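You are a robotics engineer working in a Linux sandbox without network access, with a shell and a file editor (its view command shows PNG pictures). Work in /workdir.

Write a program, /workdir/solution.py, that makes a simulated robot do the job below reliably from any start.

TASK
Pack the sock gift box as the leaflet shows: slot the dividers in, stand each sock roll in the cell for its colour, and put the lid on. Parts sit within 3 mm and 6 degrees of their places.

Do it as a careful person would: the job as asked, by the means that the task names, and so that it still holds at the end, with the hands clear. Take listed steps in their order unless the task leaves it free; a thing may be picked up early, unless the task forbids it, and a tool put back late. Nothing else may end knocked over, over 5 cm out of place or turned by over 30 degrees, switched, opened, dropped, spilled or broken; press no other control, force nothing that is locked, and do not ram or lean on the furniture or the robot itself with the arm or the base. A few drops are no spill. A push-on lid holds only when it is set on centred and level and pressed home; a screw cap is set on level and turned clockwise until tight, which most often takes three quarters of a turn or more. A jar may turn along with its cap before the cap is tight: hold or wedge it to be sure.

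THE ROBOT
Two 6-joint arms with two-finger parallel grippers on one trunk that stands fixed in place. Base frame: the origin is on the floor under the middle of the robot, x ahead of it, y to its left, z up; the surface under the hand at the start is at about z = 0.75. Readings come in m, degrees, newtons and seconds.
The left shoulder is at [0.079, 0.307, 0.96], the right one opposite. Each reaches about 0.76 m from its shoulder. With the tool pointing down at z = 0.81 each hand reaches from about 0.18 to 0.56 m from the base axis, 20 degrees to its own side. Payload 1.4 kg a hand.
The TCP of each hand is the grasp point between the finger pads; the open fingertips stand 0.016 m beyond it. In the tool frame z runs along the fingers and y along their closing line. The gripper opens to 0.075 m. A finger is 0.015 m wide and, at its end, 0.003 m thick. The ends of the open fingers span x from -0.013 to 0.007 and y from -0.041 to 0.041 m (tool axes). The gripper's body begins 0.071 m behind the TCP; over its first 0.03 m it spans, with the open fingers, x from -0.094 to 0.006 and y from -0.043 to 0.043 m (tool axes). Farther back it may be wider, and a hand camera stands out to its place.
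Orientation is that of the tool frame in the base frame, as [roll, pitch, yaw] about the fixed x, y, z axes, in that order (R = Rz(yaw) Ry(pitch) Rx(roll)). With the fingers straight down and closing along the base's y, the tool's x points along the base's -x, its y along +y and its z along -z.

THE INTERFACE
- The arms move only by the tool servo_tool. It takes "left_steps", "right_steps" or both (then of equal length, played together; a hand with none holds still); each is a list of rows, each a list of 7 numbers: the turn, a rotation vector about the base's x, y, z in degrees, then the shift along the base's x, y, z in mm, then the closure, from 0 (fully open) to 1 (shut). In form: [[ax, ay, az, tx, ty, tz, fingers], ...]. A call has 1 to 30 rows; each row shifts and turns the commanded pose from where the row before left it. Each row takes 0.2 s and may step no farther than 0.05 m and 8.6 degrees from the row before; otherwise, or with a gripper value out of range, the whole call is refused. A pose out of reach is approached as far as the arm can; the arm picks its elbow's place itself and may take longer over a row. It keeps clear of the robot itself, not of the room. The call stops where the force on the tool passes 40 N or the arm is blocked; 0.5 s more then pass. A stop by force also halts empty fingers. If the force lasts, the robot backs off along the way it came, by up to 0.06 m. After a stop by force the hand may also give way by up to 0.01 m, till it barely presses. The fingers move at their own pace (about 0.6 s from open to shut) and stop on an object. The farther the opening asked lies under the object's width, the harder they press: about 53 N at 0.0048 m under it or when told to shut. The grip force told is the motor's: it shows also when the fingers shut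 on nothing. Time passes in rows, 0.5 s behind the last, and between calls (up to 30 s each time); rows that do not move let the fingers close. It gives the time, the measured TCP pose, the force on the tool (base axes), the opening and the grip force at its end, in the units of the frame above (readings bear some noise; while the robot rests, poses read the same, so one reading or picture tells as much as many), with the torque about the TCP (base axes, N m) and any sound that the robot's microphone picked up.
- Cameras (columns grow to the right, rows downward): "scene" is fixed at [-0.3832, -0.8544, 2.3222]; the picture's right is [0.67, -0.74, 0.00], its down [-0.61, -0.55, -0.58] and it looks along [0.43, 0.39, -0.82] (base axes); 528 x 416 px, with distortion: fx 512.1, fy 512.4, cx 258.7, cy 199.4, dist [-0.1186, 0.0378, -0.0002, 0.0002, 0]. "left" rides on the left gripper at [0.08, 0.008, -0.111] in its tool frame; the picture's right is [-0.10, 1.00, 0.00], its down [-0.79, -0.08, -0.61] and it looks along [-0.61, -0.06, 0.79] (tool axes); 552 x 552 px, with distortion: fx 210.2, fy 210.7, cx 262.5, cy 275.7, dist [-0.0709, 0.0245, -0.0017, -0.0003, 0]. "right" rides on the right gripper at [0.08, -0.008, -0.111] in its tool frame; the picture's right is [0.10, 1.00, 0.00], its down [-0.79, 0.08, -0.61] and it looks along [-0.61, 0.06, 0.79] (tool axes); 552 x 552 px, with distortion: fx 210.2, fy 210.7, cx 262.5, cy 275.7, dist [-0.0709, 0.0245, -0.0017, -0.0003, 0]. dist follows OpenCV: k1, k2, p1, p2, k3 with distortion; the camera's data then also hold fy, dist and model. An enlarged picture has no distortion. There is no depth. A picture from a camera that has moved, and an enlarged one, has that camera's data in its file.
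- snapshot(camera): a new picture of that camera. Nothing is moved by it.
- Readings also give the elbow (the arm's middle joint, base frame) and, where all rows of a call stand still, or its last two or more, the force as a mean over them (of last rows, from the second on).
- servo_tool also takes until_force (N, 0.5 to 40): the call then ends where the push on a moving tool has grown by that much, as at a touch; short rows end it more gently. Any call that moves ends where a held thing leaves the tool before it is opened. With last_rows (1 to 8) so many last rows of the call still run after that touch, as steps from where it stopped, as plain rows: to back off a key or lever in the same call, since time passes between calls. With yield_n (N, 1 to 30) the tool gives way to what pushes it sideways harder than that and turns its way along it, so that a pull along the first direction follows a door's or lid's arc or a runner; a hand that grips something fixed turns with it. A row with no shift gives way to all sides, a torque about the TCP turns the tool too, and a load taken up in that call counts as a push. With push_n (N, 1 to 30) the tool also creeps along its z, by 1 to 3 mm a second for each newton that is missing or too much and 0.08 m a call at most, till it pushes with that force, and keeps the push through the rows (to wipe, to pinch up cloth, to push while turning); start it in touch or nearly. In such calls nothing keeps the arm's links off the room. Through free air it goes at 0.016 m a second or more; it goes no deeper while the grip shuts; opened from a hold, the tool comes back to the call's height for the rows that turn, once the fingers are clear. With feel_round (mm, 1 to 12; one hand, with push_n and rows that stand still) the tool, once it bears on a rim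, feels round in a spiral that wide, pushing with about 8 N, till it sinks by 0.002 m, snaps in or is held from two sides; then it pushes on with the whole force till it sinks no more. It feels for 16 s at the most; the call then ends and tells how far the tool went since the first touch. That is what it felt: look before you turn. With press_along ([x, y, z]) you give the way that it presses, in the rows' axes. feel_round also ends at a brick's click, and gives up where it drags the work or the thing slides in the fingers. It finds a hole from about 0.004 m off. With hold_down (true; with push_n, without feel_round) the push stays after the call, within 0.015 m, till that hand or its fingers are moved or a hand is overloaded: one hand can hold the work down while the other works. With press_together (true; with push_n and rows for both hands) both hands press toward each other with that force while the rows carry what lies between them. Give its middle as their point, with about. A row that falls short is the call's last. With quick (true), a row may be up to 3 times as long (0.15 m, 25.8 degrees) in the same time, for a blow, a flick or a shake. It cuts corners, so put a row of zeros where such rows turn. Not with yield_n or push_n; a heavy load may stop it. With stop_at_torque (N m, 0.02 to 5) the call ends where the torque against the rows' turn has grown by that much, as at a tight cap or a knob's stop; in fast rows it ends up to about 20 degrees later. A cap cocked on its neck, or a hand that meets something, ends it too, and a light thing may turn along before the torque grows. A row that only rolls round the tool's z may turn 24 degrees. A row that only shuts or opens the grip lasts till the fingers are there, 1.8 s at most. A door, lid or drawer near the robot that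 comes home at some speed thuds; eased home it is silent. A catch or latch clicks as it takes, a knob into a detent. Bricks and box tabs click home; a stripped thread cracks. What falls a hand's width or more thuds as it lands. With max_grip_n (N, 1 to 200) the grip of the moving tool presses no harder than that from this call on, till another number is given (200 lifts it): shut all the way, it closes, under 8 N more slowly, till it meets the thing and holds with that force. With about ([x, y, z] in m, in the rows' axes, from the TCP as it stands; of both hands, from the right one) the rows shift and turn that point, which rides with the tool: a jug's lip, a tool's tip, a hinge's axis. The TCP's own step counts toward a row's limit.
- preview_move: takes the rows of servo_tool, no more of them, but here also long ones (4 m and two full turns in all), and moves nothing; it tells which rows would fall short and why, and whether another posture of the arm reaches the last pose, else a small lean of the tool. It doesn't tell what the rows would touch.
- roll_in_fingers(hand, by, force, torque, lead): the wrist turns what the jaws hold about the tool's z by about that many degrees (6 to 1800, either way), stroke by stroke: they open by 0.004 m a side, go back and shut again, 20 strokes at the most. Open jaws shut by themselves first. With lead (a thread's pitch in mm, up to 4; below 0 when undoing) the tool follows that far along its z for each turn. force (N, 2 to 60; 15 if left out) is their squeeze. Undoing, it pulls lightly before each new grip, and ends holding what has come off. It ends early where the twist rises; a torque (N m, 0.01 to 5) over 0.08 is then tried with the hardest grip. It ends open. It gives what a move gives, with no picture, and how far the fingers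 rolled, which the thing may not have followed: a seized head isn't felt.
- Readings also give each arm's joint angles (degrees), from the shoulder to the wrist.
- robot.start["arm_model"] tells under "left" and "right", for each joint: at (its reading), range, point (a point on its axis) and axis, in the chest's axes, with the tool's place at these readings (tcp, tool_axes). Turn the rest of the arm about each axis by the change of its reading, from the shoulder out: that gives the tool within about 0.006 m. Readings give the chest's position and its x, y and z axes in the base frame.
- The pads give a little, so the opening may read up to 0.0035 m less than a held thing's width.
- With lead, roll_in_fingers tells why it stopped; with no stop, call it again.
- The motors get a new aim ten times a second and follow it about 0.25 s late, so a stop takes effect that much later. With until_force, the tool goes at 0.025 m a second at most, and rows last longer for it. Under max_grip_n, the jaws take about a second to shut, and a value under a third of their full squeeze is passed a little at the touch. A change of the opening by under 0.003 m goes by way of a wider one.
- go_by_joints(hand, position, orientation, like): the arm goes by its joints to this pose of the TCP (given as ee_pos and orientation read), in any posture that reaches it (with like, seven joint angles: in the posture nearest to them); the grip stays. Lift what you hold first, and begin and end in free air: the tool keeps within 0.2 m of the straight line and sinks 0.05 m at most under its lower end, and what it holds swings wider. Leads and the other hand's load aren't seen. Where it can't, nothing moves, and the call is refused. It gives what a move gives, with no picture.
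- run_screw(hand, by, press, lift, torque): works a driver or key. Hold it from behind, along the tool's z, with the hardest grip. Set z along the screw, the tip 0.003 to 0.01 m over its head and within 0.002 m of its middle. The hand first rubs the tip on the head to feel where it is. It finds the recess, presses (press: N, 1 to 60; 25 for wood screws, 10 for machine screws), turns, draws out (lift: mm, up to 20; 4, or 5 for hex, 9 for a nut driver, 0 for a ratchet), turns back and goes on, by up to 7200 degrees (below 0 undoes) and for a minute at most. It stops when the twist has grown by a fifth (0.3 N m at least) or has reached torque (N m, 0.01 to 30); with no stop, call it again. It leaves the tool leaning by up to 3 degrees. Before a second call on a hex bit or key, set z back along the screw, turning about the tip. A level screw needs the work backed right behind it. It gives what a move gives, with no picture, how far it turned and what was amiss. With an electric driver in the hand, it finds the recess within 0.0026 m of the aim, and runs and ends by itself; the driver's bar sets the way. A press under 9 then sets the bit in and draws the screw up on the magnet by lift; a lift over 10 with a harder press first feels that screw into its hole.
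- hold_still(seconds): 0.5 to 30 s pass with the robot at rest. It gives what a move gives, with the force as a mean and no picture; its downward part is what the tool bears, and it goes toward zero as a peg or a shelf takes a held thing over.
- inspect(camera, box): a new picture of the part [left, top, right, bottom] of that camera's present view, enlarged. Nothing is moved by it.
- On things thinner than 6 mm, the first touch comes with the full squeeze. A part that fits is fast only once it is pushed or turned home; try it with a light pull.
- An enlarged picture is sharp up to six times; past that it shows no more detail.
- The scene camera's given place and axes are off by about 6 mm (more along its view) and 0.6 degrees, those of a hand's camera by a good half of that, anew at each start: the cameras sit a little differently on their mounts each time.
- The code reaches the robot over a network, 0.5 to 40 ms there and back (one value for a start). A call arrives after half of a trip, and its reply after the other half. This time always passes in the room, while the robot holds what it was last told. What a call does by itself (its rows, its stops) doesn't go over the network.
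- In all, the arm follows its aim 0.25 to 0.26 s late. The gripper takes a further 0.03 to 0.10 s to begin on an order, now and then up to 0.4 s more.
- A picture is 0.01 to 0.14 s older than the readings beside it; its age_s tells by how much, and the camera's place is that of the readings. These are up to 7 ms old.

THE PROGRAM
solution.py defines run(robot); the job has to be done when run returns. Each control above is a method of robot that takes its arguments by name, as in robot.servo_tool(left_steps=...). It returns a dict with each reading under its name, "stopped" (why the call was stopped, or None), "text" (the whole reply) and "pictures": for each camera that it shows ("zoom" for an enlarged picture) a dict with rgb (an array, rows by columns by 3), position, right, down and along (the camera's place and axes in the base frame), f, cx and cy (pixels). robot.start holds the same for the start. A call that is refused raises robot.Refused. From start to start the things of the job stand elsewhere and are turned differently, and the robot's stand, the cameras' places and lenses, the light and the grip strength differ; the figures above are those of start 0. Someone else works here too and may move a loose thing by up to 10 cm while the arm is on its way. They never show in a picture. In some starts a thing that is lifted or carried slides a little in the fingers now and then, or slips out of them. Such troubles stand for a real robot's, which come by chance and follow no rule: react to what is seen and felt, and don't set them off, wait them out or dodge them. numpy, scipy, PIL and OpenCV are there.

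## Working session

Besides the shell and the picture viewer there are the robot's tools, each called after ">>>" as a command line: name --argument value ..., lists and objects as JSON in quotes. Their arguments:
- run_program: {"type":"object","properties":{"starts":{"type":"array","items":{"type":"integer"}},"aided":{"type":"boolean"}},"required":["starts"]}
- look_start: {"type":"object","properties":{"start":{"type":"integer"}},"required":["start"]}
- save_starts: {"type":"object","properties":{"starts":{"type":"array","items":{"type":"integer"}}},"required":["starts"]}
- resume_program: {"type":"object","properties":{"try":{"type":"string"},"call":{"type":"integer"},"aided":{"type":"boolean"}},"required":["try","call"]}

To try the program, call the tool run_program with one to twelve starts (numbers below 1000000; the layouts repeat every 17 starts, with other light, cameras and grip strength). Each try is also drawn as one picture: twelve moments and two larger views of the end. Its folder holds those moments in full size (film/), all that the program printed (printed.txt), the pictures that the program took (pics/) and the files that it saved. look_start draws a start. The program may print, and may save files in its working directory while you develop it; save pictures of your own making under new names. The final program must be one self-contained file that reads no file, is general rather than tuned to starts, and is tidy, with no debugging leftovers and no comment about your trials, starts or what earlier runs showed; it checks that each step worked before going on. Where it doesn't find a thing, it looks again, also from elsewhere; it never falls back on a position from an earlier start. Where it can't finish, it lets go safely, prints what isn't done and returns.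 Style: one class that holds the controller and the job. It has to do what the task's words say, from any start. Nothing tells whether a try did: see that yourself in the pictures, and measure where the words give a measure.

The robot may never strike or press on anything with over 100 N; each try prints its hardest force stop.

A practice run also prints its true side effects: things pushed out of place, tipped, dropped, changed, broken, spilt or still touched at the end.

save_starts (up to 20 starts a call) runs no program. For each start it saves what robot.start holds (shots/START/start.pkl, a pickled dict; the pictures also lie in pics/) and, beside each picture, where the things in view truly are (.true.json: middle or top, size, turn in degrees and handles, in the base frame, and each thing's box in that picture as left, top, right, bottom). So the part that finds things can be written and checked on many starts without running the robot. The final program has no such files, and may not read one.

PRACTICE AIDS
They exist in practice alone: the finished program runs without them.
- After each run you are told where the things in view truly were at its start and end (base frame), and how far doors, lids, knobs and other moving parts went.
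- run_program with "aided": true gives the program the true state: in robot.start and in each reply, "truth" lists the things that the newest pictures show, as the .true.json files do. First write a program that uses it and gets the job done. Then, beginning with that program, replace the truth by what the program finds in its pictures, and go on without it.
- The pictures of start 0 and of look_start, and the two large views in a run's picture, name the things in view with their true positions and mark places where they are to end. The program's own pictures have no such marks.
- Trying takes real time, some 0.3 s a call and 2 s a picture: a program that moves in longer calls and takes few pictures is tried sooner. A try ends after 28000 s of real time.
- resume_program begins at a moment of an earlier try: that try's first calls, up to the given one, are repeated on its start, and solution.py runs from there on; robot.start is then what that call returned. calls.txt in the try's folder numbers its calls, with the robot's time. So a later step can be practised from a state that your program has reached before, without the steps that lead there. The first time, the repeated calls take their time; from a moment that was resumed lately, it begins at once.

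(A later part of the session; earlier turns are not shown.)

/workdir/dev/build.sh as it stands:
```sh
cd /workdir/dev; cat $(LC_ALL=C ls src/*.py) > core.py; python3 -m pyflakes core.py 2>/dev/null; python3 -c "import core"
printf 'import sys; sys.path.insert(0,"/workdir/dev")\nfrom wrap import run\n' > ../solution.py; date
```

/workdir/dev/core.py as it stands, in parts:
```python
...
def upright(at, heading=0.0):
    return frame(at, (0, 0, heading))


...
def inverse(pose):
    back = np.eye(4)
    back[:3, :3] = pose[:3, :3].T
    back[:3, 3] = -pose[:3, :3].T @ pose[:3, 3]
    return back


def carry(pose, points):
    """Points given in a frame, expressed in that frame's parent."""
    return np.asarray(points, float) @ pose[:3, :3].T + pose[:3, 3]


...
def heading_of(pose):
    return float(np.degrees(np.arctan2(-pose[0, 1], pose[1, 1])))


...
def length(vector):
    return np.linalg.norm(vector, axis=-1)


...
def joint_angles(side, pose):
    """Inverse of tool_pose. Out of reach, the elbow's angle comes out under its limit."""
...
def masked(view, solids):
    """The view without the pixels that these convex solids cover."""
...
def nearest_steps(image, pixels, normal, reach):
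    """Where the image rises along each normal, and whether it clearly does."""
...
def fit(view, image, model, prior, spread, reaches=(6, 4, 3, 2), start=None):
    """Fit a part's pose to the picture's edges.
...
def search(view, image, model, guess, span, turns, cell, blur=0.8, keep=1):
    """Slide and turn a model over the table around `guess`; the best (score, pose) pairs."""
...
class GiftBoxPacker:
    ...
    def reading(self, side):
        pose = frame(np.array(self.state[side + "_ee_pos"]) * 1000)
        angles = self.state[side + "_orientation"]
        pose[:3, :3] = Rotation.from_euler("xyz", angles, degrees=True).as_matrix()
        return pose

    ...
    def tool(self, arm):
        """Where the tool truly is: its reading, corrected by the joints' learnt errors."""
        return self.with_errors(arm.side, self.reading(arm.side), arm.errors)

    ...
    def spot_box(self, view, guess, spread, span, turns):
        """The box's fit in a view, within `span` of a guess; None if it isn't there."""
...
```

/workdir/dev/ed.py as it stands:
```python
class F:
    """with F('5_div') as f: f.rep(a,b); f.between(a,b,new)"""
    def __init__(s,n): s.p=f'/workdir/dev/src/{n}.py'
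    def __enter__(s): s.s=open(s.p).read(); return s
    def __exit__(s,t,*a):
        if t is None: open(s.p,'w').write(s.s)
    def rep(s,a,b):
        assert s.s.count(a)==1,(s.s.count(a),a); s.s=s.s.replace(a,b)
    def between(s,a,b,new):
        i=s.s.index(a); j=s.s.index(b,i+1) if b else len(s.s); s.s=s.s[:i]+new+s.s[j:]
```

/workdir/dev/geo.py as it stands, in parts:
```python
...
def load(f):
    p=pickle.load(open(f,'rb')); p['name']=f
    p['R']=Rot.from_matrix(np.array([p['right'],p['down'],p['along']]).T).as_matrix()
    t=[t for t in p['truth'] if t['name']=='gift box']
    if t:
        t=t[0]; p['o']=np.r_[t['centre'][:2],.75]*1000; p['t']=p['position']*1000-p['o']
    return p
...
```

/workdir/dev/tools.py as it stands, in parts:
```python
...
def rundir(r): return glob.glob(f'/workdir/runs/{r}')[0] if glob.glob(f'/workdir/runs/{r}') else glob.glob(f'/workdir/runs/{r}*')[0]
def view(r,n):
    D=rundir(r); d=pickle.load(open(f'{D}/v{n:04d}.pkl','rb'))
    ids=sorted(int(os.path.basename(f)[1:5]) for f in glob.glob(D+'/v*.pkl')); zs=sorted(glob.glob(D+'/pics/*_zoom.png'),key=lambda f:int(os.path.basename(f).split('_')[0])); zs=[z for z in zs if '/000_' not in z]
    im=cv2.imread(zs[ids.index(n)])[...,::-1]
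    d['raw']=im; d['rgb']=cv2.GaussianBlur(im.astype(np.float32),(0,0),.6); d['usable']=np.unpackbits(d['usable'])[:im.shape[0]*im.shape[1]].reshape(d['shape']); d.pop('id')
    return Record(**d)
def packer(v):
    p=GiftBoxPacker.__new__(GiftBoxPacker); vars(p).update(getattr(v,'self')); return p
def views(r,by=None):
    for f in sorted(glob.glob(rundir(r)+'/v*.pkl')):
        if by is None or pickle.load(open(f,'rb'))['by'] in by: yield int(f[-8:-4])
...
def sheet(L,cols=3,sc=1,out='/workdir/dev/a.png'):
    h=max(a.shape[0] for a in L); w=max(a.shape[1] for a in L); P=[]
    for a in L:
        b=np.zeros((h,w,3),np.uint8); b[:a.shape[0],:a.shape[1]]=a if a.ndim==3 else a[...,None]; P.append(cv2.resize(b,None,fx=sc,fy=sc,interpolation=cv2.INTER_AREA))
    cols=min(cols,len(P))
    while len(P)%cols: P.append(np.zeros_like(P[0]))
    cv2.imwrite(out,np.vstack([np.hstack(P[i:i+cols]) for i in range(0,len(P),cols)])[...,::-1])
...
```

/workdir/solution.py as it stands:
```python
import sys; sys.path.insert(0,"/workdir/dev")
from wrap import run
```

```bash
cd /workdir/dev; rm -f a.png; ./lg 013_start19 790 850 | grep -v ">> \(take\|carry\)" | cut -c1-150; cat > t.py <<'E'
from tools import *
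import re
for run,n in (('013_start30',677),('013_start19',313)):
    v=view(run,max(k for k in views(run) if k<n)); p=packer(v); a=p.arms[v.side]; print(*[l[:90]+l[-60:] for l in open(rundir(run)+'/log.txt') if l.startswith((f'  #{n} t',f'  #{n-1} t',f'  #{n-2} t'))])
    print(a.command[:3,3],joint_angles(a.side,a.command),p.reading(a.side)[:3,3],p.state[a.side+'_joint angles'])
print(str(pickle.load(open(rundir(run)+'/start.pkl','rb'))['arm_model']['left'])[:700])
L=[]
for n in list(views('013_start24',['sight_roll']))[:40]:
    v=view('013_start24',n); L.append(v.raw)
sheet(L[0:40:7],6,.45)
E
python3 t.py
```

```text
#803 stood [-0.3 -0.1 -1.3 -0. -0.1 -0.1] 
#808 judged red [2.1 -0.6 -1.4 0.3 -0.4 0.] 
#808 move left grey [745.7 62.8] to None [514.2 179.] tilt 62 -9.08 -14.92 1.37 
#811 hover [10.6 -7.1 3.3 0.8 0.2 -0.] 
 #812 t849.7 l n3 d [5.7 -5.4 -12.] at [729.5 70.2 847.4] F [1.9,-0.7,-0.5] op 53.7 g 0.0 TEXT left hand out of reach,approached as far as the arm can
#814 >> find_rolls . 
#819 rolls (grey [735. 67.]) 
#819 move left grey [734.8 67.1] to None [514.2 179.] tilt 56 -19.04 -14.92 2.34 
#821 hover [23.2 -8.8 2.4 0.4 1.7 0.] 
 #822 t857.2 l n3 d [16.2 -2.2 -12.] at [720.9 71.3 856.8] F [-0.5,-1.1,-0.6] op 53.7 g 0.1 TEXT left hand out of reach,approached as far as the arm c
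#824 >> find_rolls . 
#829 rolls (grey [745. 65.]) 
#829 move left grey [745.1 65.3] to None [514.2 179.] tilt 59 -18.91 -14.92 2.22 
#832 >> find_rolls . 
#837 rolls (grey [753. 58.]) 
#837 move left grey [753.3 57.9] to None [514.2 179.] tilt 64 -19.25 -14.92 0.5 
#839 hover [2. -1.2 -3.4 0. -0.3 -0.] 
#842 move left grey [726.9 67.9] to None [514.2 179.] tilt 59 -19.19 -14.92 2.22 
END 846 calls 881.5 s; real 1371 
  #675 t665.4 l n2 d [ 5.8 -4.1 -6.6] at [731.2   5.9 890.8] F [-3.6, 1.4, -0.2] op 54.5 g6] at [731.2   5.9 890.8] F [-3.6, 1.4, -0.2] op 54.5 g 0.0
   #676 t666.3 l n2 d [-0.5 -0.8 -3.1] at [730.    5.7 884.5] F [1.1, 0.1, 0.2] op 54.5 g 03.1] at [730.    5.7 884.5] F [1.1, 0.1, 0.2] op 54.5 g 0.0
   #677 t667.0 l n2 d [ 0.6 -0.6  3.1] at [729.3   6.5 881.3] F [1.3, -0.3, 0.3] op 54.5 g  1: the arm is stretched; short by 0.005 m and 0.0 degrees)

[727.51   7.63 897.  ] [-24.35  75.49  26.28  12.3    2.22   3.23] [723.6  10.1 894.2] [24.3, 72.5, 0.0, 32.4, 9.6, 92.3, -3.2]
  #311 t344.2 r n4 d [-35.9  46.2 -20.7] at [414.6 274.4 860.5] F [-2.6, -4.4, -0.2] op 54] at [414.6 274.4 860.5] F [-2.6, -4.4, -0.2] op 54.4 g 0.1
   #313 t345.2 r n3 d [  6.6  13.5 -11.8] at [418.6 279.9 858.5] F [-0.3, 0.5, -0.5] op 54. 2: the arm is stretched; short by 0.011 m and 0.0 degrees)

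[414.72 275.15 858.02] [57.4  73.52 26.91 31.02  2.2   6.05] [414.6 274.4 860.5] [57.3, 72.2, 0.0, 29.0, 30.1, 87.6, 6.0]
{'at': [-34.23, 4.56, 0.0, 102.23, 72.83, 90.58, -34.09], 'range': [[-148.0, 173.0], [-88.0, 118.0], [0.0, 0.0], [2.0, 175.0], [-88.0, 88.0], [2.0, 178.0], [-118.0, 118.0]], 'point': [[0.06, 0.3, -0.0409], [0.0765, 0.3112, 0.0], [0.0765, 0.3112, 0.0], [0.0939, 0.323, 0.2632], [0.3022, 0.4648, 0.2498], [0.3352, 0.4873, 0.1761], [0.3025, 0.4655, 0.1405]], 'axis': [[0.0, 0.0, -1.0], [-0.5626, 0.8267, 0.0], [0.0, 0.0, 0.0], [-0.5626, 0.8267, 0.0], [-0.5626, 0.8267, 0.0], [0.8267, 0.5626, 0.0065], [0.0004, -0.012, 0.9999]], 'slides': [False, False, False, False, False, False, False], 'tcp': [0.2585, 0.4669, 0.0095], 'tool_axes': [[-1.0, -0.0025, 0.0003], [-0.0025, 0.9999, 0.012], [-0.0004, 0.012,
```

View /workdir/dev/a.png

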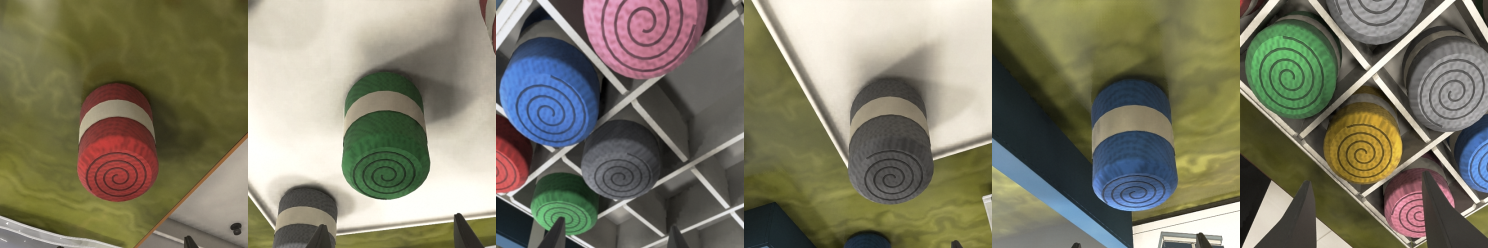

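```bash
cd /workdir/dev; cat > e.py <<'E'
from ed import F
with F('2_picture') as f:
    f.rep('def fit(view, image, model, prior, spread, reaches=(6, 4, 3, 2), start=None):','def fit(view, image, model, prior, spread, reaches=(6, 4, 3, 2), start=None, play=0.0):')
    f.rep('''    the part's own axes. The result tells what share of the edges in sight were
    found (support), how many (count), and the pose's remaining doubt.''','''    the part's own axes, and `play` how far an edge may lie from the model's.
    The result tells what share of the edges in sight were found (support),
    how many (count), and the pose's remaining doubt.''')
    f.rep('''        target, found = nearest_steps(image, pixels[visible], normal, reach)
''','''        loose = np.maximum(1, play * view.focal / carry(inverse(view.pose) @ pose, points)[:, 2:])
        target, found = nearest_steps(image, pixels[visible], normal * loose, reach)
        normal = normal / loose
''')
E
python3 e.py; bash build.sh
cat > evalbox.py <<'E'
from tools import *
import re
def truth_rel(T,name,near):
    b=[x for x in T if x['name']=='gift box'][0]
    D=[x for x in T if 'divider' in x['name']]
    B=upright((*np.array(b['centre'][:2])*1000,750),b['yaw']+90)
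    R=[carry(inverse(B),np.array(x['centre'])*1000) for x in T if name in x['name']]
    r=min(R,key=lambda r:length(r-near)); return r if length(r-near)<9 else None
if __name__=='__main__':
  S=[]
  for s in (19,21,23,24,30,32,33):
    r=f'013_start{s}'; L=open(rundir(r)+'/log.txt').read(); first=int(re.search(r'#(\d+) >> fill_cells',L)[1]); tr=[int(n) for n in re.findall(r'^#(\d+) track',L,re.M)]
    for n in map(int,re.findall(r'^#(\d+) stood',L,re.M)):
        for k,m in enumerate([t for t in tr if t<n][-2:]):
            v=view(r,m); p=packer(v); a=p.arms[v.side]
            if a.load is None or m<first: continue
            c=carry(p.tool(a),a.load.mean(0)); t=truth_rel(v.truth,'roll',carry(inverse(p.box),c))
            if t is None: continue
            v=masked(v,[carry(p.tool(a),a.load)]); S.append(Record(r=r,n=m,k=k,p=p,c=c,t=t,hd=heading_of(p.tool(a)),v=Record(rgb=v.rgb.min(2,keepdims=True).astype(np.float16),usable=v.usable,pose=v.pose,focal=v.focal,centre=v.centre),side=v.side))
  pickle.dump(S,open('/tmp/put.pkl','wb')); print(len(S))
E
python3 evalbox.py; cat > t.py <<'E'
from tools import *
import core
S=pickle.load(open('/tmp/put.pkl','rb')); f0=core.fit
for s in S: s.v.rgb=s.v.rgb.astype(np.float32)
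for play in (0,.3,.5):
    core.fit=partial(f0,play=play); E={0:[],1:[]}
    for s in S:
        f=s.p.spot_box(s.v,s.p.box,(4,4,3,1,1,1.5),12,(-2,0,2))
        if f is None: continue
        e=carry(inverse(f.pose),s.c)-s.t; E[s.k].append(np.r_[e,carry(upright((0,0,0),-s.hd),e)[:2],f.support,f.count])
    for k in E: e=np.array(E[k]); print(play,k,len(e),'mean',e.mean(0),'sd',e.std(0),'min sup',np.percentile(e[:,5],[0,10]))
E
python3 t.py
```

```text
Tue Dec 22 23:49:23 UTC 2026
200
0 0 100 mean [  0.81  -0.46  -0.91   1.25  -0.04   0.95 101.9 ] sd [ 0.72  1.03  0.64  0.74  0.59  0.05 25.92] min sup [0.79 0.88]
0 1 96 mean [ 0.75 -0.61 -0.92  1.27 -0.12  0.94 95.97] sd [ 0.66  1.05  0.65  0.67  0.61  0.05 24.26] min sup [0.76 0.85]
0.3 0 100 mean [  0.82  -0.46  -0.91   1.26  -0.04   0.95 101.93] sd [ 0.71  1.03  0.63  0.72  0.59  0.05 26.05] min sup [0.8  0.88]
0.3 1 96 mean [ 0.73 -0.61 -0.89  1.26 -0.13  0.94 96.09] sd [ 0.66  1.04  0.65  0.67  0.61  0.05 24.2 ] min sup [0.76 0.85]
0.5 0 100 mean [  0.84  -0.48  -0.92   1.28  -0.04   0.96 102.48] sd [ 0.7   1.02  0.61  0.69  0.58  0.05 26.2 ] min sup [0.8  0.88]
0.5 1 96 mean [ 0.73 -0.61 -0.88  1.25 -0.13  0.94 96.97] sd [ 0.66  1.03  0.65  0.66  0.61  0.05 24.48] min sup [0.8  0.87]
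```

```bash
cd /workdir; ls dev dev/src; wc -l dev/src/*; cat dev/build.sh; cat dev/src/0_head.py dev/src/1_models.py
```

```text
dev:
__pycache__
a.png
b.png
base.py
build.sh
bundle.pkl
bundle.py
core.py
e.py
ed.py
evalbox.py
fr.py
fr2.py
geo.pkl
geo.py
kin.py
lg
lidgeo.py
m_left0.png
m_left1.png
m_right0.png
m_right1.png
m_scene0.png
m_scene1.png
mont.py
plansim.py
reach.py
rollgeo.py
rollposes.pkl
sc.py
src
summ.py
t.py
t2.py
tools.py
wrap.py
zl.py

dev/src:
0_head.py
1_models.py
2_picture.py
2a_divsight.py
2b_rollsight.py
3_motion.py
4_sight.py
5_div.py
6_rolls.py
7_lid.py
9_run.py
  169 dev/src/0_head.py
  139 dev/src/1_models.py
  142 dev/src/2_picture.py
   77 dev/src/2a_divsight.py
   56 dev/src/2b_rollsight.py
  223 dev/src/3_motion.py
  227 dev/src/4_sight.py
  156 dev/src/5_div.py
  238 dev/src/6_rolls.py
  141 dev/src/7_lid.py
   42 dev/src/9_run.py
 1610 total
cd /workdir/dev; cat $(LC_ALL=C ls src/*.py) > core.py; python3 -m pyflakes core.py 2>/dev/null; python3 -c "import core"
printf 'import sys; sys.path.insert(0,"/workdir/dev")\nfrom wrap import run\n' > ../solution.py; date
"""Pack the sock gift box: five dividers, twelve sock rolls, the lid.

The arms' readings are several millimetres and degrees off, so every grasp and
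every placement is steered by the hand cameras: edge models of the parts are
fitted to enlarged pictures, and the hand is corrected until the part is where
it belongs. Lengths are in mm, angles in degrees, poses are 4 x 4 matrices.
"""
from functools import cache, partial
from itertools import islice, product
from types import SimpleNamespace as Record

import cv2
import numpy as np
from scipy.ndimage import map_coordinates, maximum_filter
from scipy.spatial.transform import Rotation

TABLE, TRAY = 750.0, 754.0
JAW = 75.0                      # widest opening
FINGERTIP = 16.0                # reach of the fingers beyond the TCP
CARRY = 135.0                   # height of the TCP at which a load clears everything
PLATFORM = (162.0, 437.0, 858.0)  # front, side and top of the robot's own plate
JOINT_LOW = np.array([-148, -88, 14, -88, -88, -118])
JOINT_HIGH = np.array([148, 118, 175, 88, 88, 118])
JOINT_GIVE = np.degrees(1e-3 / np.array([80, 80, 80, 10, 10, 10]))  # per N mm

# The kit. A part's frame is at the middle of its foot, z up. The box and the
# lid have x along their short side; a divider has x along its length.
PITCH = 51.0
FLOOR, SHOULDER, LINER, RIM = 4.0, 22.0, 40.0, 42.0
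BOX_INNER, BOX_RIM, BOX_OUTER = (76.6, 102.1), (82.5, 108.0), (86.5, 112.0)
BEVEL = (2.0, 3.0)              # width and height of the slope on the rim's outside
LONG, SHORT, DIVIDER_HEIGHT, CHAMFER = 209.0, 158.0, 36.0, 2.3
ROLL_RADIUS, ROLL_HEIGHT, BAND = 21.0, 52.0, (18.9, 33.1)
ROLL_GRIP = 39.0                # lowest level of the fingers on a roll: just over the rim
SPIRAL_START, SPIRAL_PITCH = 1.9, 4.4  # the dark line on a roll's top
LID_HEIGHT, LID_FRAME, BOW_RADIUS, BOW_TOP = 40.0, 14.0, 24.0, 66.0

# The leaflet: rows from the far side to the near one, cells from left to right.
PATTERN = (("pink", "yellow", "green", "red"),
           ("blue", "grey", "grey", "blue"),
           ("red", "green", "yellow", "pink"))
# Each colour as log(red / green) and log(blue / green).
COLOURS = {"pink": (0.37, 0.13), "yellow": (0.17, -0.9), "green": (-0.5, -0.42),
           "red": (0.86, -0.04), "blue": (-0.35, 0.43), "grey": (0.0, 0.0)}

TILTS = np.array([0, 6, 12, 17, 22, 27, 32, 36, 40, 44, 48, 52, 56, 59, 62, 64, 66])
# Where to aim, beside a part's place, at one attempt after another to insert it.
PROBES = ((0, 0), (0, 0), (2, 0), (-2, 0), (0, 1.5), (0, -1.5), (4, 0), (-4, 0),
          (2, 2), (-2, -2), (2, -2), (-2, 2))


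# ---------------------------------------------------------------- geometry

def frame(at=(0, 0, 0), turn=(0, 0, 0)):
    """The pose with this position and this rotation vector."""
    pose = np.eye(4)
    pose[:3, :3] = cv2.Rodrigues(np.radians(np.asarray(turn, float)))[0]
    pose[:3, 3] = at
    return pose


def upright(at, heading=0.0):
    return frame(at, (0, 0, heading))


def hand_frame(at, heading, tilt):
    """Jaws level, fingers leaning by `tilt` from straight down toward `heading`."""
    return upright(at, heading) @ frame(turn=(0, 180 - tilt, 0))


def top_grip(tilt, level):
    """The tool's pose on an upright round part, with the fingertips down to `level`."""
    pose = hand_frame((0, 0, 0), 0, tilt)
    pad, corner = carry(pose, [(2 + min(tilt, 45) / 9, 0, FINGERTIP), (7, 0, FINGERTIP)])
    return frame((-pad[0], 0, level - corner[2])) @ pose


def inverse(pose):
    back = np.eye(4)
    back[:3, :3] = pose[:3, :3].T
    back[:3, 3] = -pose[:3, :3].T @ pose[:3, 3]
    return back


def carry(pose, points):
    """Points given in a frame, expressed in that frame's parent."""
    return np.asarray(points, float) @ pose[:3, :3].T + pose[:3, 3]


def difference(start, end):
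    """Shift and rotation vector, in the parent's axes, from one pose to another."""
    turn = Rotation.from_matrix(end[:3, :3] @ start[:3, :3].T).as_rotvec(degrees=True)
    return np.r_[end[:3, 3] - start[:3, 3], turn]


def moved(pose, change):
    """The pose after a shift and a turn about its own origin, in the parent's axes."""
    result = frame(pose[:3, 3] + change[:3], change[3:])
    result[:3, :3] = result[:3, :3] @ pose[:3, :3]
    return result


def raised(pose, height):
    return frame((0, 0, height)) @ pose


def offset(reference, pose):
    """Shift and rotation vector of a pose in the axes of a reference pose."""
    return difference(np.eye(4), inverse(reference) @ pose)


def heading_of(pose):
    return float(np.degrees(np.arctan2(-pose[0, 1], pose[1, 1])))


def facing(pose, heading):
    """The pose, turned about its own z axis to a heading."""
    return pose @ upright((0, 0, 0), heading - heading_of(pose))


def lean_of(pose):
    return float(np.degrees(np.arccos(np.clip(pose[2, 2], -1, 1))))


def length(vector):
    return np.linalg.norm(vector, axis=-1)


def block(half, low, high):
    """The corners of an upright block."""
    return np.array(list(product((-half[0], half[0]), (-half[1], half[1]), (low, high))), float)


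# -------------------------------------------------------------- kinematics

def arm_base(side):
    return np.array([60.0, 300.0 if side == "left" else -300.0, 960.0])


def bearing(side, at):
    """The direction in which a point lies from an arm's base."""
    return float(np.degrees(np.arctan2(at[1] - arm_base(side)[1], at[0] - arm_base(side)[0])))


def tool_pose(side, joints):
    swing, shoulder, elbow, pitch, yaw, roll = joints
    return (upright(arm_base(side), swing) @ frame((20, 0, 0), (0, shoulder, 0))
            @ frame((0, 0, 264), (0, elbow - 90, 0)) @ frame((245, 0, 60), (0, pitch, 0))
            @ upright((74, 0, 0), yaw) @ frame(turn=(roll, 0, 0))
            @ frame((166, 0, -44), (0, 90, 0)))


def joint_angles(side, pose):
    """Inverse of tool_pose. Out of reach, the elbow's angle comes out under its limit."""
    wrist = carry(pose, (-44, 0, -166)) - arm_base(side)
    swing = np.arctan2(wrist[1], wrist[0])
    axes = upright((0, 0, 0), -np.degrees(swing))[:3, :3] @ pose[:3, :3]
    dip = np.arctan2(-axes[2, 2], axes[0, 2])
    out = np.hypot(wrist[0], wrist[1]) - 20 - 74 * np.cos(dip)
    up = wrist[2] + 74 * np.sin(dip)
    upper, fore, crank = 264.0, np.hypot(245, 60), np.arctan2(60, 245)
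    cosine = (out ** 2 + up ** 2 - upper ** 2 - fore ** 2) / (2 * upper * fore)
    bend = np.arccos(max(cosine, -1)) if cosine <= 1 else -np.arccosh(cosine)
    shoulder = np.arctan2(out, up) - np.arctan2(fore * np.sin(bend), upper + fore * np.cos(bend))
    elbow = bend + crank
    return np.degrees([swing, shoulder, elbow, dip + np.pi / 2 - shoulder - elbow,
                       np.arcsin(np.clip(axes[1, 2], -1, 1)), np.arctan2(axes[1, 0], axes[1, 1])])


# ------------------------------------------------------------- edge models
# A model gives, for an eye at a place in the part's frame, one row per edge
# point: the point, the edge's direction, and the side that is the brighter.

def edge(start, end, bright, count):
    points = np.linspace(start, end, count)
    along = np.subtract(end, start) / length(np.subtract(end, start))
    return np.hstack([points, np.tile(np.r_[along, bright], (count, 1))])


def on_wall(axis, sign, out, along, up):
    """A vector given from one of a rectangle's four sides."""
    return (sign * out, along, up) if axis == 0 else (along, sign * out, up)


def grid_lines(count):
    return (np.arange(count) - (count - 1) / 2) * PITCH


def finger_edges(_eye, opening):
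    rows = []
    for s in (-1, 1):
        y = s * opening / 2
        rows += [edge((7, y + s * 2.8, 12), (7, y + s * 6.8, -10), (0, s, 0), 12),
                 edge((7, y + s * 8.8, -16), (7, y + s * 15.5, -32), (0, s, 0), 8),
                 edge((-5, y - s * 0.45, 12), (-30, y + s * 0.85, -12), (0, -s, 0), 10),
                 edge((7, y + s * 0.8, 14), (7, y + s * 1.6, 14), (1, 0, 1), 3)]
    return np.vstack(rows)


def slant_on(axis, sign, eye):
    """How far outside one of the box's walls the eye is, for each mm of its height."""
    return (sign * eye[axis] - BOX_RIM[axis]) / max(eye[2] - LINER, 1)


def box_outline(eye):
    """Where the box's white ends: at the rim's top, at its bevel, or at the blue base."""
    rows = []
    for axis, sign in product((0, 1), (-1, 1)):
        at, slant = partial(on_wall, axis, sign), slant_on(axis, sign, eye)
        inset, drop = (BEVEL[0], 0) if slant < -BEVEL[0] / BEVEL[1] else (0, BEVEL[1])
        out, half, z = BOX_RIM[axis] - inset, BOX_RIM[1 - axis] - 4, SHOULDER if slant > 0.12 else RIM - drop
        rows.append(edge(at(out, -half, z), at(out, half, z), at(-1, 0, 0), 28))
    return np.vstack(rows)


def box_edges(eye, dividers=()):
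    """Outline, rim, liner and grooves, and the tops of the dividers that are in."""
    rows = [box_outline(eye)]
    for axis, sign in product((0, 1), (-1, 1)):
        at, slant = partial(on_wall, axis, sign), slant_on(axis, sign, eye)
        out, half, inner = BOX_RIM[axis], BOX_RIM[1 - axis] - 4, BOX_INNER[axis]
        if slant > 0.12:
            rows.append(edge(at(out, -half, RIM - BEVEL[1]), at(out, half, RIM - BEVEL[1]), at(-1, 0, 0), 20))
        elif slant < -0.12:
            rows += [edge(at(inner, m - 18, LINER), at(inner, m + 18, LINER), at(1, 0, 0), 4)
                     for m in grid_lines(4 - axis)]
            for m, s in product(grid_lines(3 - axis), (-1, 1)):
                if (axis, m) not in dividers:
                    rows.append(edge(at(inner, m + s * 1.9, 28), at(inner, m + s * 1.9, 35),
                                     at(0, s, 0), 2))
    for axis, place in dividers:
        s = 1 if eye[1 - axis] > place else -1
        at = partial(on_wall, 1 - axis, 1)
        rows += [edge(at(place + s * 1.5, m - 16, LINER), at(place + s * 1.5, m + 16, LINER),
                      at(-s, 0, 0), 4) for m in grid_lines(3 + axis)]
    return np.vstack(rows)


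def divider_spans(size):
    """The stretches of a divider's top; a long one's is broken by three slots."""
    cuts = [m + s * 1.9 for m in grid_lines(3) for s in (-1, 1)] if size == LONG else []
    return np.reshape([-size / 2, *cuts, size / 2], (-1, 2))


def divider_ends(eye, size):
    """Where those stretches end: at the foot of their chamfers, if these face the eye."""
    rows = []
    for span in divider_spans(size):
        for x, s in zip(span, (1, -1)):
            faces = eye[2] - DIVIDER_HEIGHT > s * (eye[0] - x)
            x, z = (x, DIVIDER_HEIGHT - CHAMFER) if faces else (x + s * CHAMFER, DIVIDER_HEIGHT)
            rows.append(edge((x, -0.5, z), (x, 0.5, z), (s, 0, 0), 3))
    return np.vstack(rows)


def divider_sides(_eye, size):
    return np.vstack([edge((a + 5, s * 1.5, DIVIDER_HEIGHT), (b - 5, s * 1.5, DIVIDER_HEIGHT), (0, -s, 0),
                           int((b - a) / 6)) for a, b in divider_spans(size) for s in (-1, 1)])


def divider_edges(eye, size):
    """The bright top face of a divider."""
    return np.vstack([divider_ends(eye, size), divider_sides(eye, size)])


def round_about(angles):
    """Outward and onward unit vectors at these angles (in radians) round the z axis."""
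    outward = np.c_[np.cos(angles), np.sin(angles), 0 * angles]
    return outward, np.cross((0, 0, 1), outward)


def spiral_edges(_eye):
    turns = np.sqrt(np.linspace(0.3, 13.5, 50)) - 0.44
    radius = SPIRAL_START + SPIRAL_PITCH * turns[:, None]
    outward, onward = round_about(2 * np.pi * turns)
    onward += outward * SPIRAL_PITCH / (2 * np.pi * radius)
    return np.vstack([np.c_[outward * (radius + s * 0.48) + (0, 0, ROLL_HEIGHT + 0.2), onward, s * outward]
                      for s in (-1, 1)])


def band_edges(eye):
    """The borders of a roll's paper band, on the side that faces the eye."""
    half = np.arccos(ROLL_RADIUS / max(length(eye[:2]), 1.2 * ROLL_RADIUS)) - 0.12
    outward, onward = round_about(np.arctan2(eye[1], eye[0]) + np.linspace(-half, half, 30))
    return np.vstack([np.c_[outward * (ROLL_RADIUS - 0.1) + (0, 0, z), onward, np.tile((0, 0, s), (30, 1))]
                      for z, s in zip(BAND, (1, -1))])


def roll_edges(eye):
    return np.vstack([spiral_edges(eye), band_edges(eye)])


def roll_solid(low=0.0, pad=0.0):
    outward, _ = round_about(np.radians(np.arange(0, 360, 20)))
    return np.vstack([outward * (ROLL_RADIUS + pad) + (0, 0, z) for z in (low, ROLL_HEIGHT + pad)])


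def lid_edges(_eye):
    """Both borders of the blue frame on the lid's top."""
    rows = []
    for axis, sign, s, inset in product((0, 1), (-1, 1), (-1, 1), (0, LID_FRAME)):
        at = partial(on_wall, axis, sign)
        out, half = BOX_OUTER[axis] - inset, BOX_OUTER[1 - axis] - inset - 4
        rows.append(edge(at(out, s * 12, LID_HEIGHT), at(out, s * half, LID_HEIGHT),
                         at(1 if inset else -1, 0, 0), 8))
    return np.vstack(rows)
```

```bash
cd /workdir; cat dev/src/2_picture.py dev/src/2b_rollsight.py
```

```text
# ---------------------------------------------------------------- pictures

def project(view, points):
    seen = carry(inverse(view.pose), points)
    return view.focal * seen[..., :2] / np.maximum(seen[..., 2:], 5.0) + view.centre


def eye_in(view, pose):
    return carry(inverse(pose), view.pose[:3, 3])


def masked(view, solids):
    """The view without the pixels that these convex solids cover."""
    usable = view.usable.copy()
    for corners in solids:
        if carry(inverse(view.pose), corners)[:, 2].max() > 15:
            pixels = np.clip(project(view, corners), -9000, 9000).astype(np.int32)
            cv2.fillConvexPoly(usable, cv2.convexHull(pixels), 0)
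    return Record(**{**vars(view), "usable": usable})


def sample(image, pixels, order=1):
    return map_coordinates(image, [pixels[..., 1], pixels[..., 0]], order=order, mode="nearest")


def whiteness(view):
    return view.rgb.min(axis=2)


def trace(view, pose, edges):
    """A model's pixels, their normals toward the bright side, and which of them are in sight."""
    pixels = project(view, carry(pose, edges[:, :3]))
    along = project(view, carry(pose, edges[:, :3] + 0.1 * edges[:, 3:6])) - pixels
    bright = project(view, carry(pose, edges[:, :3] + 0.1 * edges[:, 6:9])) - pixels
    normal = along[:, ::-1] * (-1, 1) / (length(along)[:, None] + 1e-12)
    normal *= np.sign((bright * normal).sum(axis=1))[:, None]
    return pixels, normal, sample(view.usable, pixels, order=0) > 0


def nearest_steps(image, pixels, normal, reach):
    """Where the image rises along each normal, and whether it clearly does."""
    steps = np.arange(-reach - 1, reach + 1.01, 0.5)
    line = pixels[:, None] + steps[:, None] * normal[:, None]
    beside = (normal[:, ::-1] * (-1.2, 1.2))[:, None]
    profile = sum(sample(image, line + k * beside) for k in (-1, 0, 1)) / 3
    slope = profile[:, 2:] - profile[:, :-2]
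    before, here, after = slope[:, :-2], slope[:, 1:-1], slope[:, 2:]
    steps = steps[2:-2]
    merit = here * (here >= before) * (here > after) * np.exp(-(steps / reach) ** 2)
    best = np.arange(len(pixels)), merit.argmax(axis=1)
    curve = np.minimum(before[best] - 2 * here[best] + after[best], -1e-6)
    shift = steps[best[1]] + np.clip(0.25 * (before[best] - after[best]) / curve, -0.5, 0.5)
    return pixels + shift[:, None] * normal, merit[best] > 3.5


def fit(view, image, model, prior, spread, reaches=(6, 4, 3, 2), start=None, play=0.0):
    """Fit a part's pose to the picture's edges.

    `spread` tells how far the pose may be from `prior`, as shifts and turns in
    the part's own axes, and `play` how far an edge may lie from the model's.
    The result tells what share of the edges in sight were found (support),
    how many (count), and the pose's remaining doubt.
    """
    pose = prior if start is None else start
    stiffness = np.diag(1.0 / np.square(spread))
    for reach in reaches:
        edges = model(eye_in(view, pose))
        pixels, normal, visible = trace(view, pose, edges)
        if visible.sum() < 8:
            return Record(pose=pose, support=0.0, count=0, doubt=np.array(spread, float))
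        points, normal = edges[visible, :3], normal[visible]
        loose = np.maximum(1, play * view.focal / carry(inverse(view.pose) @ pose, points)[:, 2:])
        target, found = nearest_steps(image, pixels[visible], normal * loose, reach)
        normal = normal / loose
        scale = max(0.6, reach / 4)
        for _ in range(4):
            relative = inverse(view.pose) @ pose
            seen = carry(relative, points)
            flat = seen[:, :2] / seen[:, 2:]
            miss = ((target - view.focal * flat - view.centre) * normal).sum(axis=1)
            pull = np.c_[normal, -(flat * normal).sum(axis=1)] * view.focal / seen[:, 2:]
            pull = pull @ relative[:3, :3]
            slopes = np.c_[pull, np.radians(np.cross(points, pull))]
            weighted = slopes.T * found / (2 * (scale ** 2 + miss ** 2))
            firmness = weighted @ slopes + stiffness
            step = np.linalg.solve(firmness, weighted @ miss - stiffness @ offset(prior, pose))
            pose = pose @ frame(step[:3], step[3:])
    hits = found & (np.abs(miss) < max(1.0, reach / 2))
    return Record(pose=pose, support=hits.mean(), count=int(hits.sum()),
                  doubt=np.sqrt(np.diag(np.linalg.inv(firmness))))


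def weight_of(found):
    return found.count * found.support


def plan_view(view, image, centre, half, cell):
    """The picture as a map of the level plane through `centre`: rows along x, columns along y."""
    x, y = (np.arange(-n, n + 1) * cell for n in half)
    points = np.stack([*np.meshgrid(x, y, indexing="ij"), np.zeros((len(x), len(y)))], axis=-1)
    pixels = project(view, points + centre).astype(np.float32)
    return (cv2.remap(image, pixels, None, cv2.INTER_LINEAR, borderMode=cv2.BORDER_REPLICATE),
            cv2.remap(view.usable, pixels, None, cv2.INTER_NEAREST))


def search(view, image, model, guess, span, turns, cell, blur=0.8, keep=1):
    """Slide and turn a model over the table around `guess`; the best (score, pose) pairs."""
    eye = view.pose[:3, 3]
    level = carry(guess, model(eye_in(view, guess))[:, :3])[:, 2].max()

    def flatten(points):
        return (eye + (points - eye) * ((level - eye[2]) / (points[:, 2:] - eye[2])))[:, :2]

    templates = []
    for turn in turns:
        pose = moved(guess, np.array([0, 0, 0, 0, 0, turn], float))
        edges = model(eye_in(view, pose))
        spots, along, bright = (flatten(carry(pose, edges[:, :3] + 0.1 * d))
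                                for d in (0, edges[:, 3:6], edges[:, 6:9]))
        normal = (along - spots)[:, ::-1] * (-1, 1) / (length(along - spots)[:, None] + 1e-12)
        normal *= np.sign(((bright - spots) * normal).sum(axis=1))[:, None]
        templates.append((pose, np.rint((spots - guess[:2, 3]) / cell).astype(int), normal))
    border = max(np.abs(spots).max() for _, spots, _ in templates)
    nx, ny = np.ceil(np.broadcast_to(span, 2) / cell).astype(int)
    flat, usable = plan_view(view, image, np.r_[guess[:2, 3], level], (nx + border, ny + border), cell)
    slope = np.array(np.gradient(cv2.GaussianBlur(flat, (0, 0), blur)))
    slope *= usable / (np.hypot(*slope) + 6 / blur)
    best = np.full((2 * nx + 1, 2 * ny + 1), -1.0, np.float32)
    which = np.zeros(best.shape, int)
    for k, (_, spots, normal) in enumerate(templates):
        score = np.zeros_like(best)
        for (i, j), (a, b) in zip(spots + border, (normal / len(normal)).tolist()):
            window = slope[:, i:i + 2 * nx + 1, j:j + 2 * ny + 1]
            score += a * window[0] + b * window[1]
        which[score > best] = k
        best = np.maximum(best, score)
    peaks = np.argwhere(best == maximum_filter(best, size=int(24 / cell)))
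    peaks = peaks[np.argsort(-best[tuple(peaks.T)])[:keep]]
    return [(float(best[i, j]), frame(((i - nx) * cell, (j - ny) * cell, 0)) @ templates[which[i, j]][0])
            for i, j in peaks]


def tone(view):
    """An image in which a roll's line is dark and its band is bright, whatever its colour."""
    return 60 * np.log(view.rgb.mean(axis=2) + view.rgb.min(axis=2) + 20)


def spiral_match(flat, cell):
    """How well a roll's line matches at each place of a map; the phase is the roll's heading."""
    dark = cv2.GaussianBlur(flat, (0, 0), 1.5 / cell) - cv2.GaussianBlur(flat, (0, 0), 0.6 / cell)
    x, y = np.mgrid[-int(16 / cell):int(16 / cell) + 1, -int(16 / cell):int(16 / cell) + 1] * cell
    radius = np.hypot(x, y)
    disc = ((radius > 1.5) & (radius < 16)) / (np.pi * (16 / cell) ** 2)
    phase = np.arctan2(y, x) - 2 * np.pi * (radius - SPIRAL_START) / SPIRAL_PITCH
    real, imaginary = (cv2.filter2D(dark, -1, disc * wave(phase)) for wave in (np.cos, np.sin))
    return (real + 1j * imaginary) * np.sqrt(2 / (cv2.filter2D(dark ** 2, -1, disc).clip(0) + 0.02))


def colour_of(view, pose):
    pixels = project(view, carry(pose @ upright((0, 0, 0), 180), spiral_edges(None)[:, :3]))
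    red, green, blue = np.log([np.median(sample(channel, pixels)) + 5 for channel in np.moveaxis(view.rgb, 2, 0)])
    return min(COLOURS, key=lambda name: length(np.subtract(COLOURS[name], (red - green, blue - green))))


def spot_rolls(view, about, span):
    """The upright rolls whose feet are within `span` of a place and about level with it."""
    top = np.add(about, (0, 0, ROLL_HEIGHT))
    grid = top + np.array(list(product(*[np.linspace(-span, span, 41)] * 2, (0,))))
    grid = grid[sample(view.usable, project(view, grid), order=0) > 0]
    if not len(grid):
        return []
    cell, image, spread = 0.7, tone(view), (8, 8, 4, 3, 3, 10)
    centre, half = (grid.max(axis=0) + grid.min(axis=0)) / 2, ((np.ptp(grid, axis=0)[:2] / 2 + 18) / cell).astype(int)
    flat, usable = plan_view(view, image, centre, half, cell)
    match = spiral_match(flat, cell) * usable
    score = np.abs(match)
    rolls = []
    for peak in np.argwhere((score > 0.42) & (score == maximum_filter(score, size=int(44 / cell)))):
        guess = upright(centre + np.r_[(peak - half) * cell, -ROLL_HEIGHT], np.angle(match[tuple(peak)], deg=True))
        top = fit(view, 2 * image, spiral_edges, guess, spread, (4, 3, 2))
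        if top.support > 0.6:
            whole = fit(view, 2 * image, roll_edges, guess, spread, (6, 4, 3, 2), start=top.pose)
            rolls.append(Record(pose=whole.pose, colour=colour_of(view, whole.pose)))
    return sorted(rolls, key=lambda roll: length(roll.pose[:2, 3] - about[:2]))


def blueness(view):
    return 3 * (view.rgb[..., 2] - view.rgb[..., 0]).clip(0)


def spot_lid(view, guess, spread, span, turns):
    """The lid's pose in a view, within `span` of a guess; None if it isn't there."""
    image = blueness(view)
    starts = [guess] + [pose for _, pose in search(view, image, lid_edges, guess, span, turns, 2.0, 1.2, keep=3)]
    best = max((fit(view, image, lid_edges, start, spread, (12, 8, 6, 4, 3, 2)) for start in starts), key=weight_of)
    return best.pose if best.support > 0.65 and best.count > 50 else None
```

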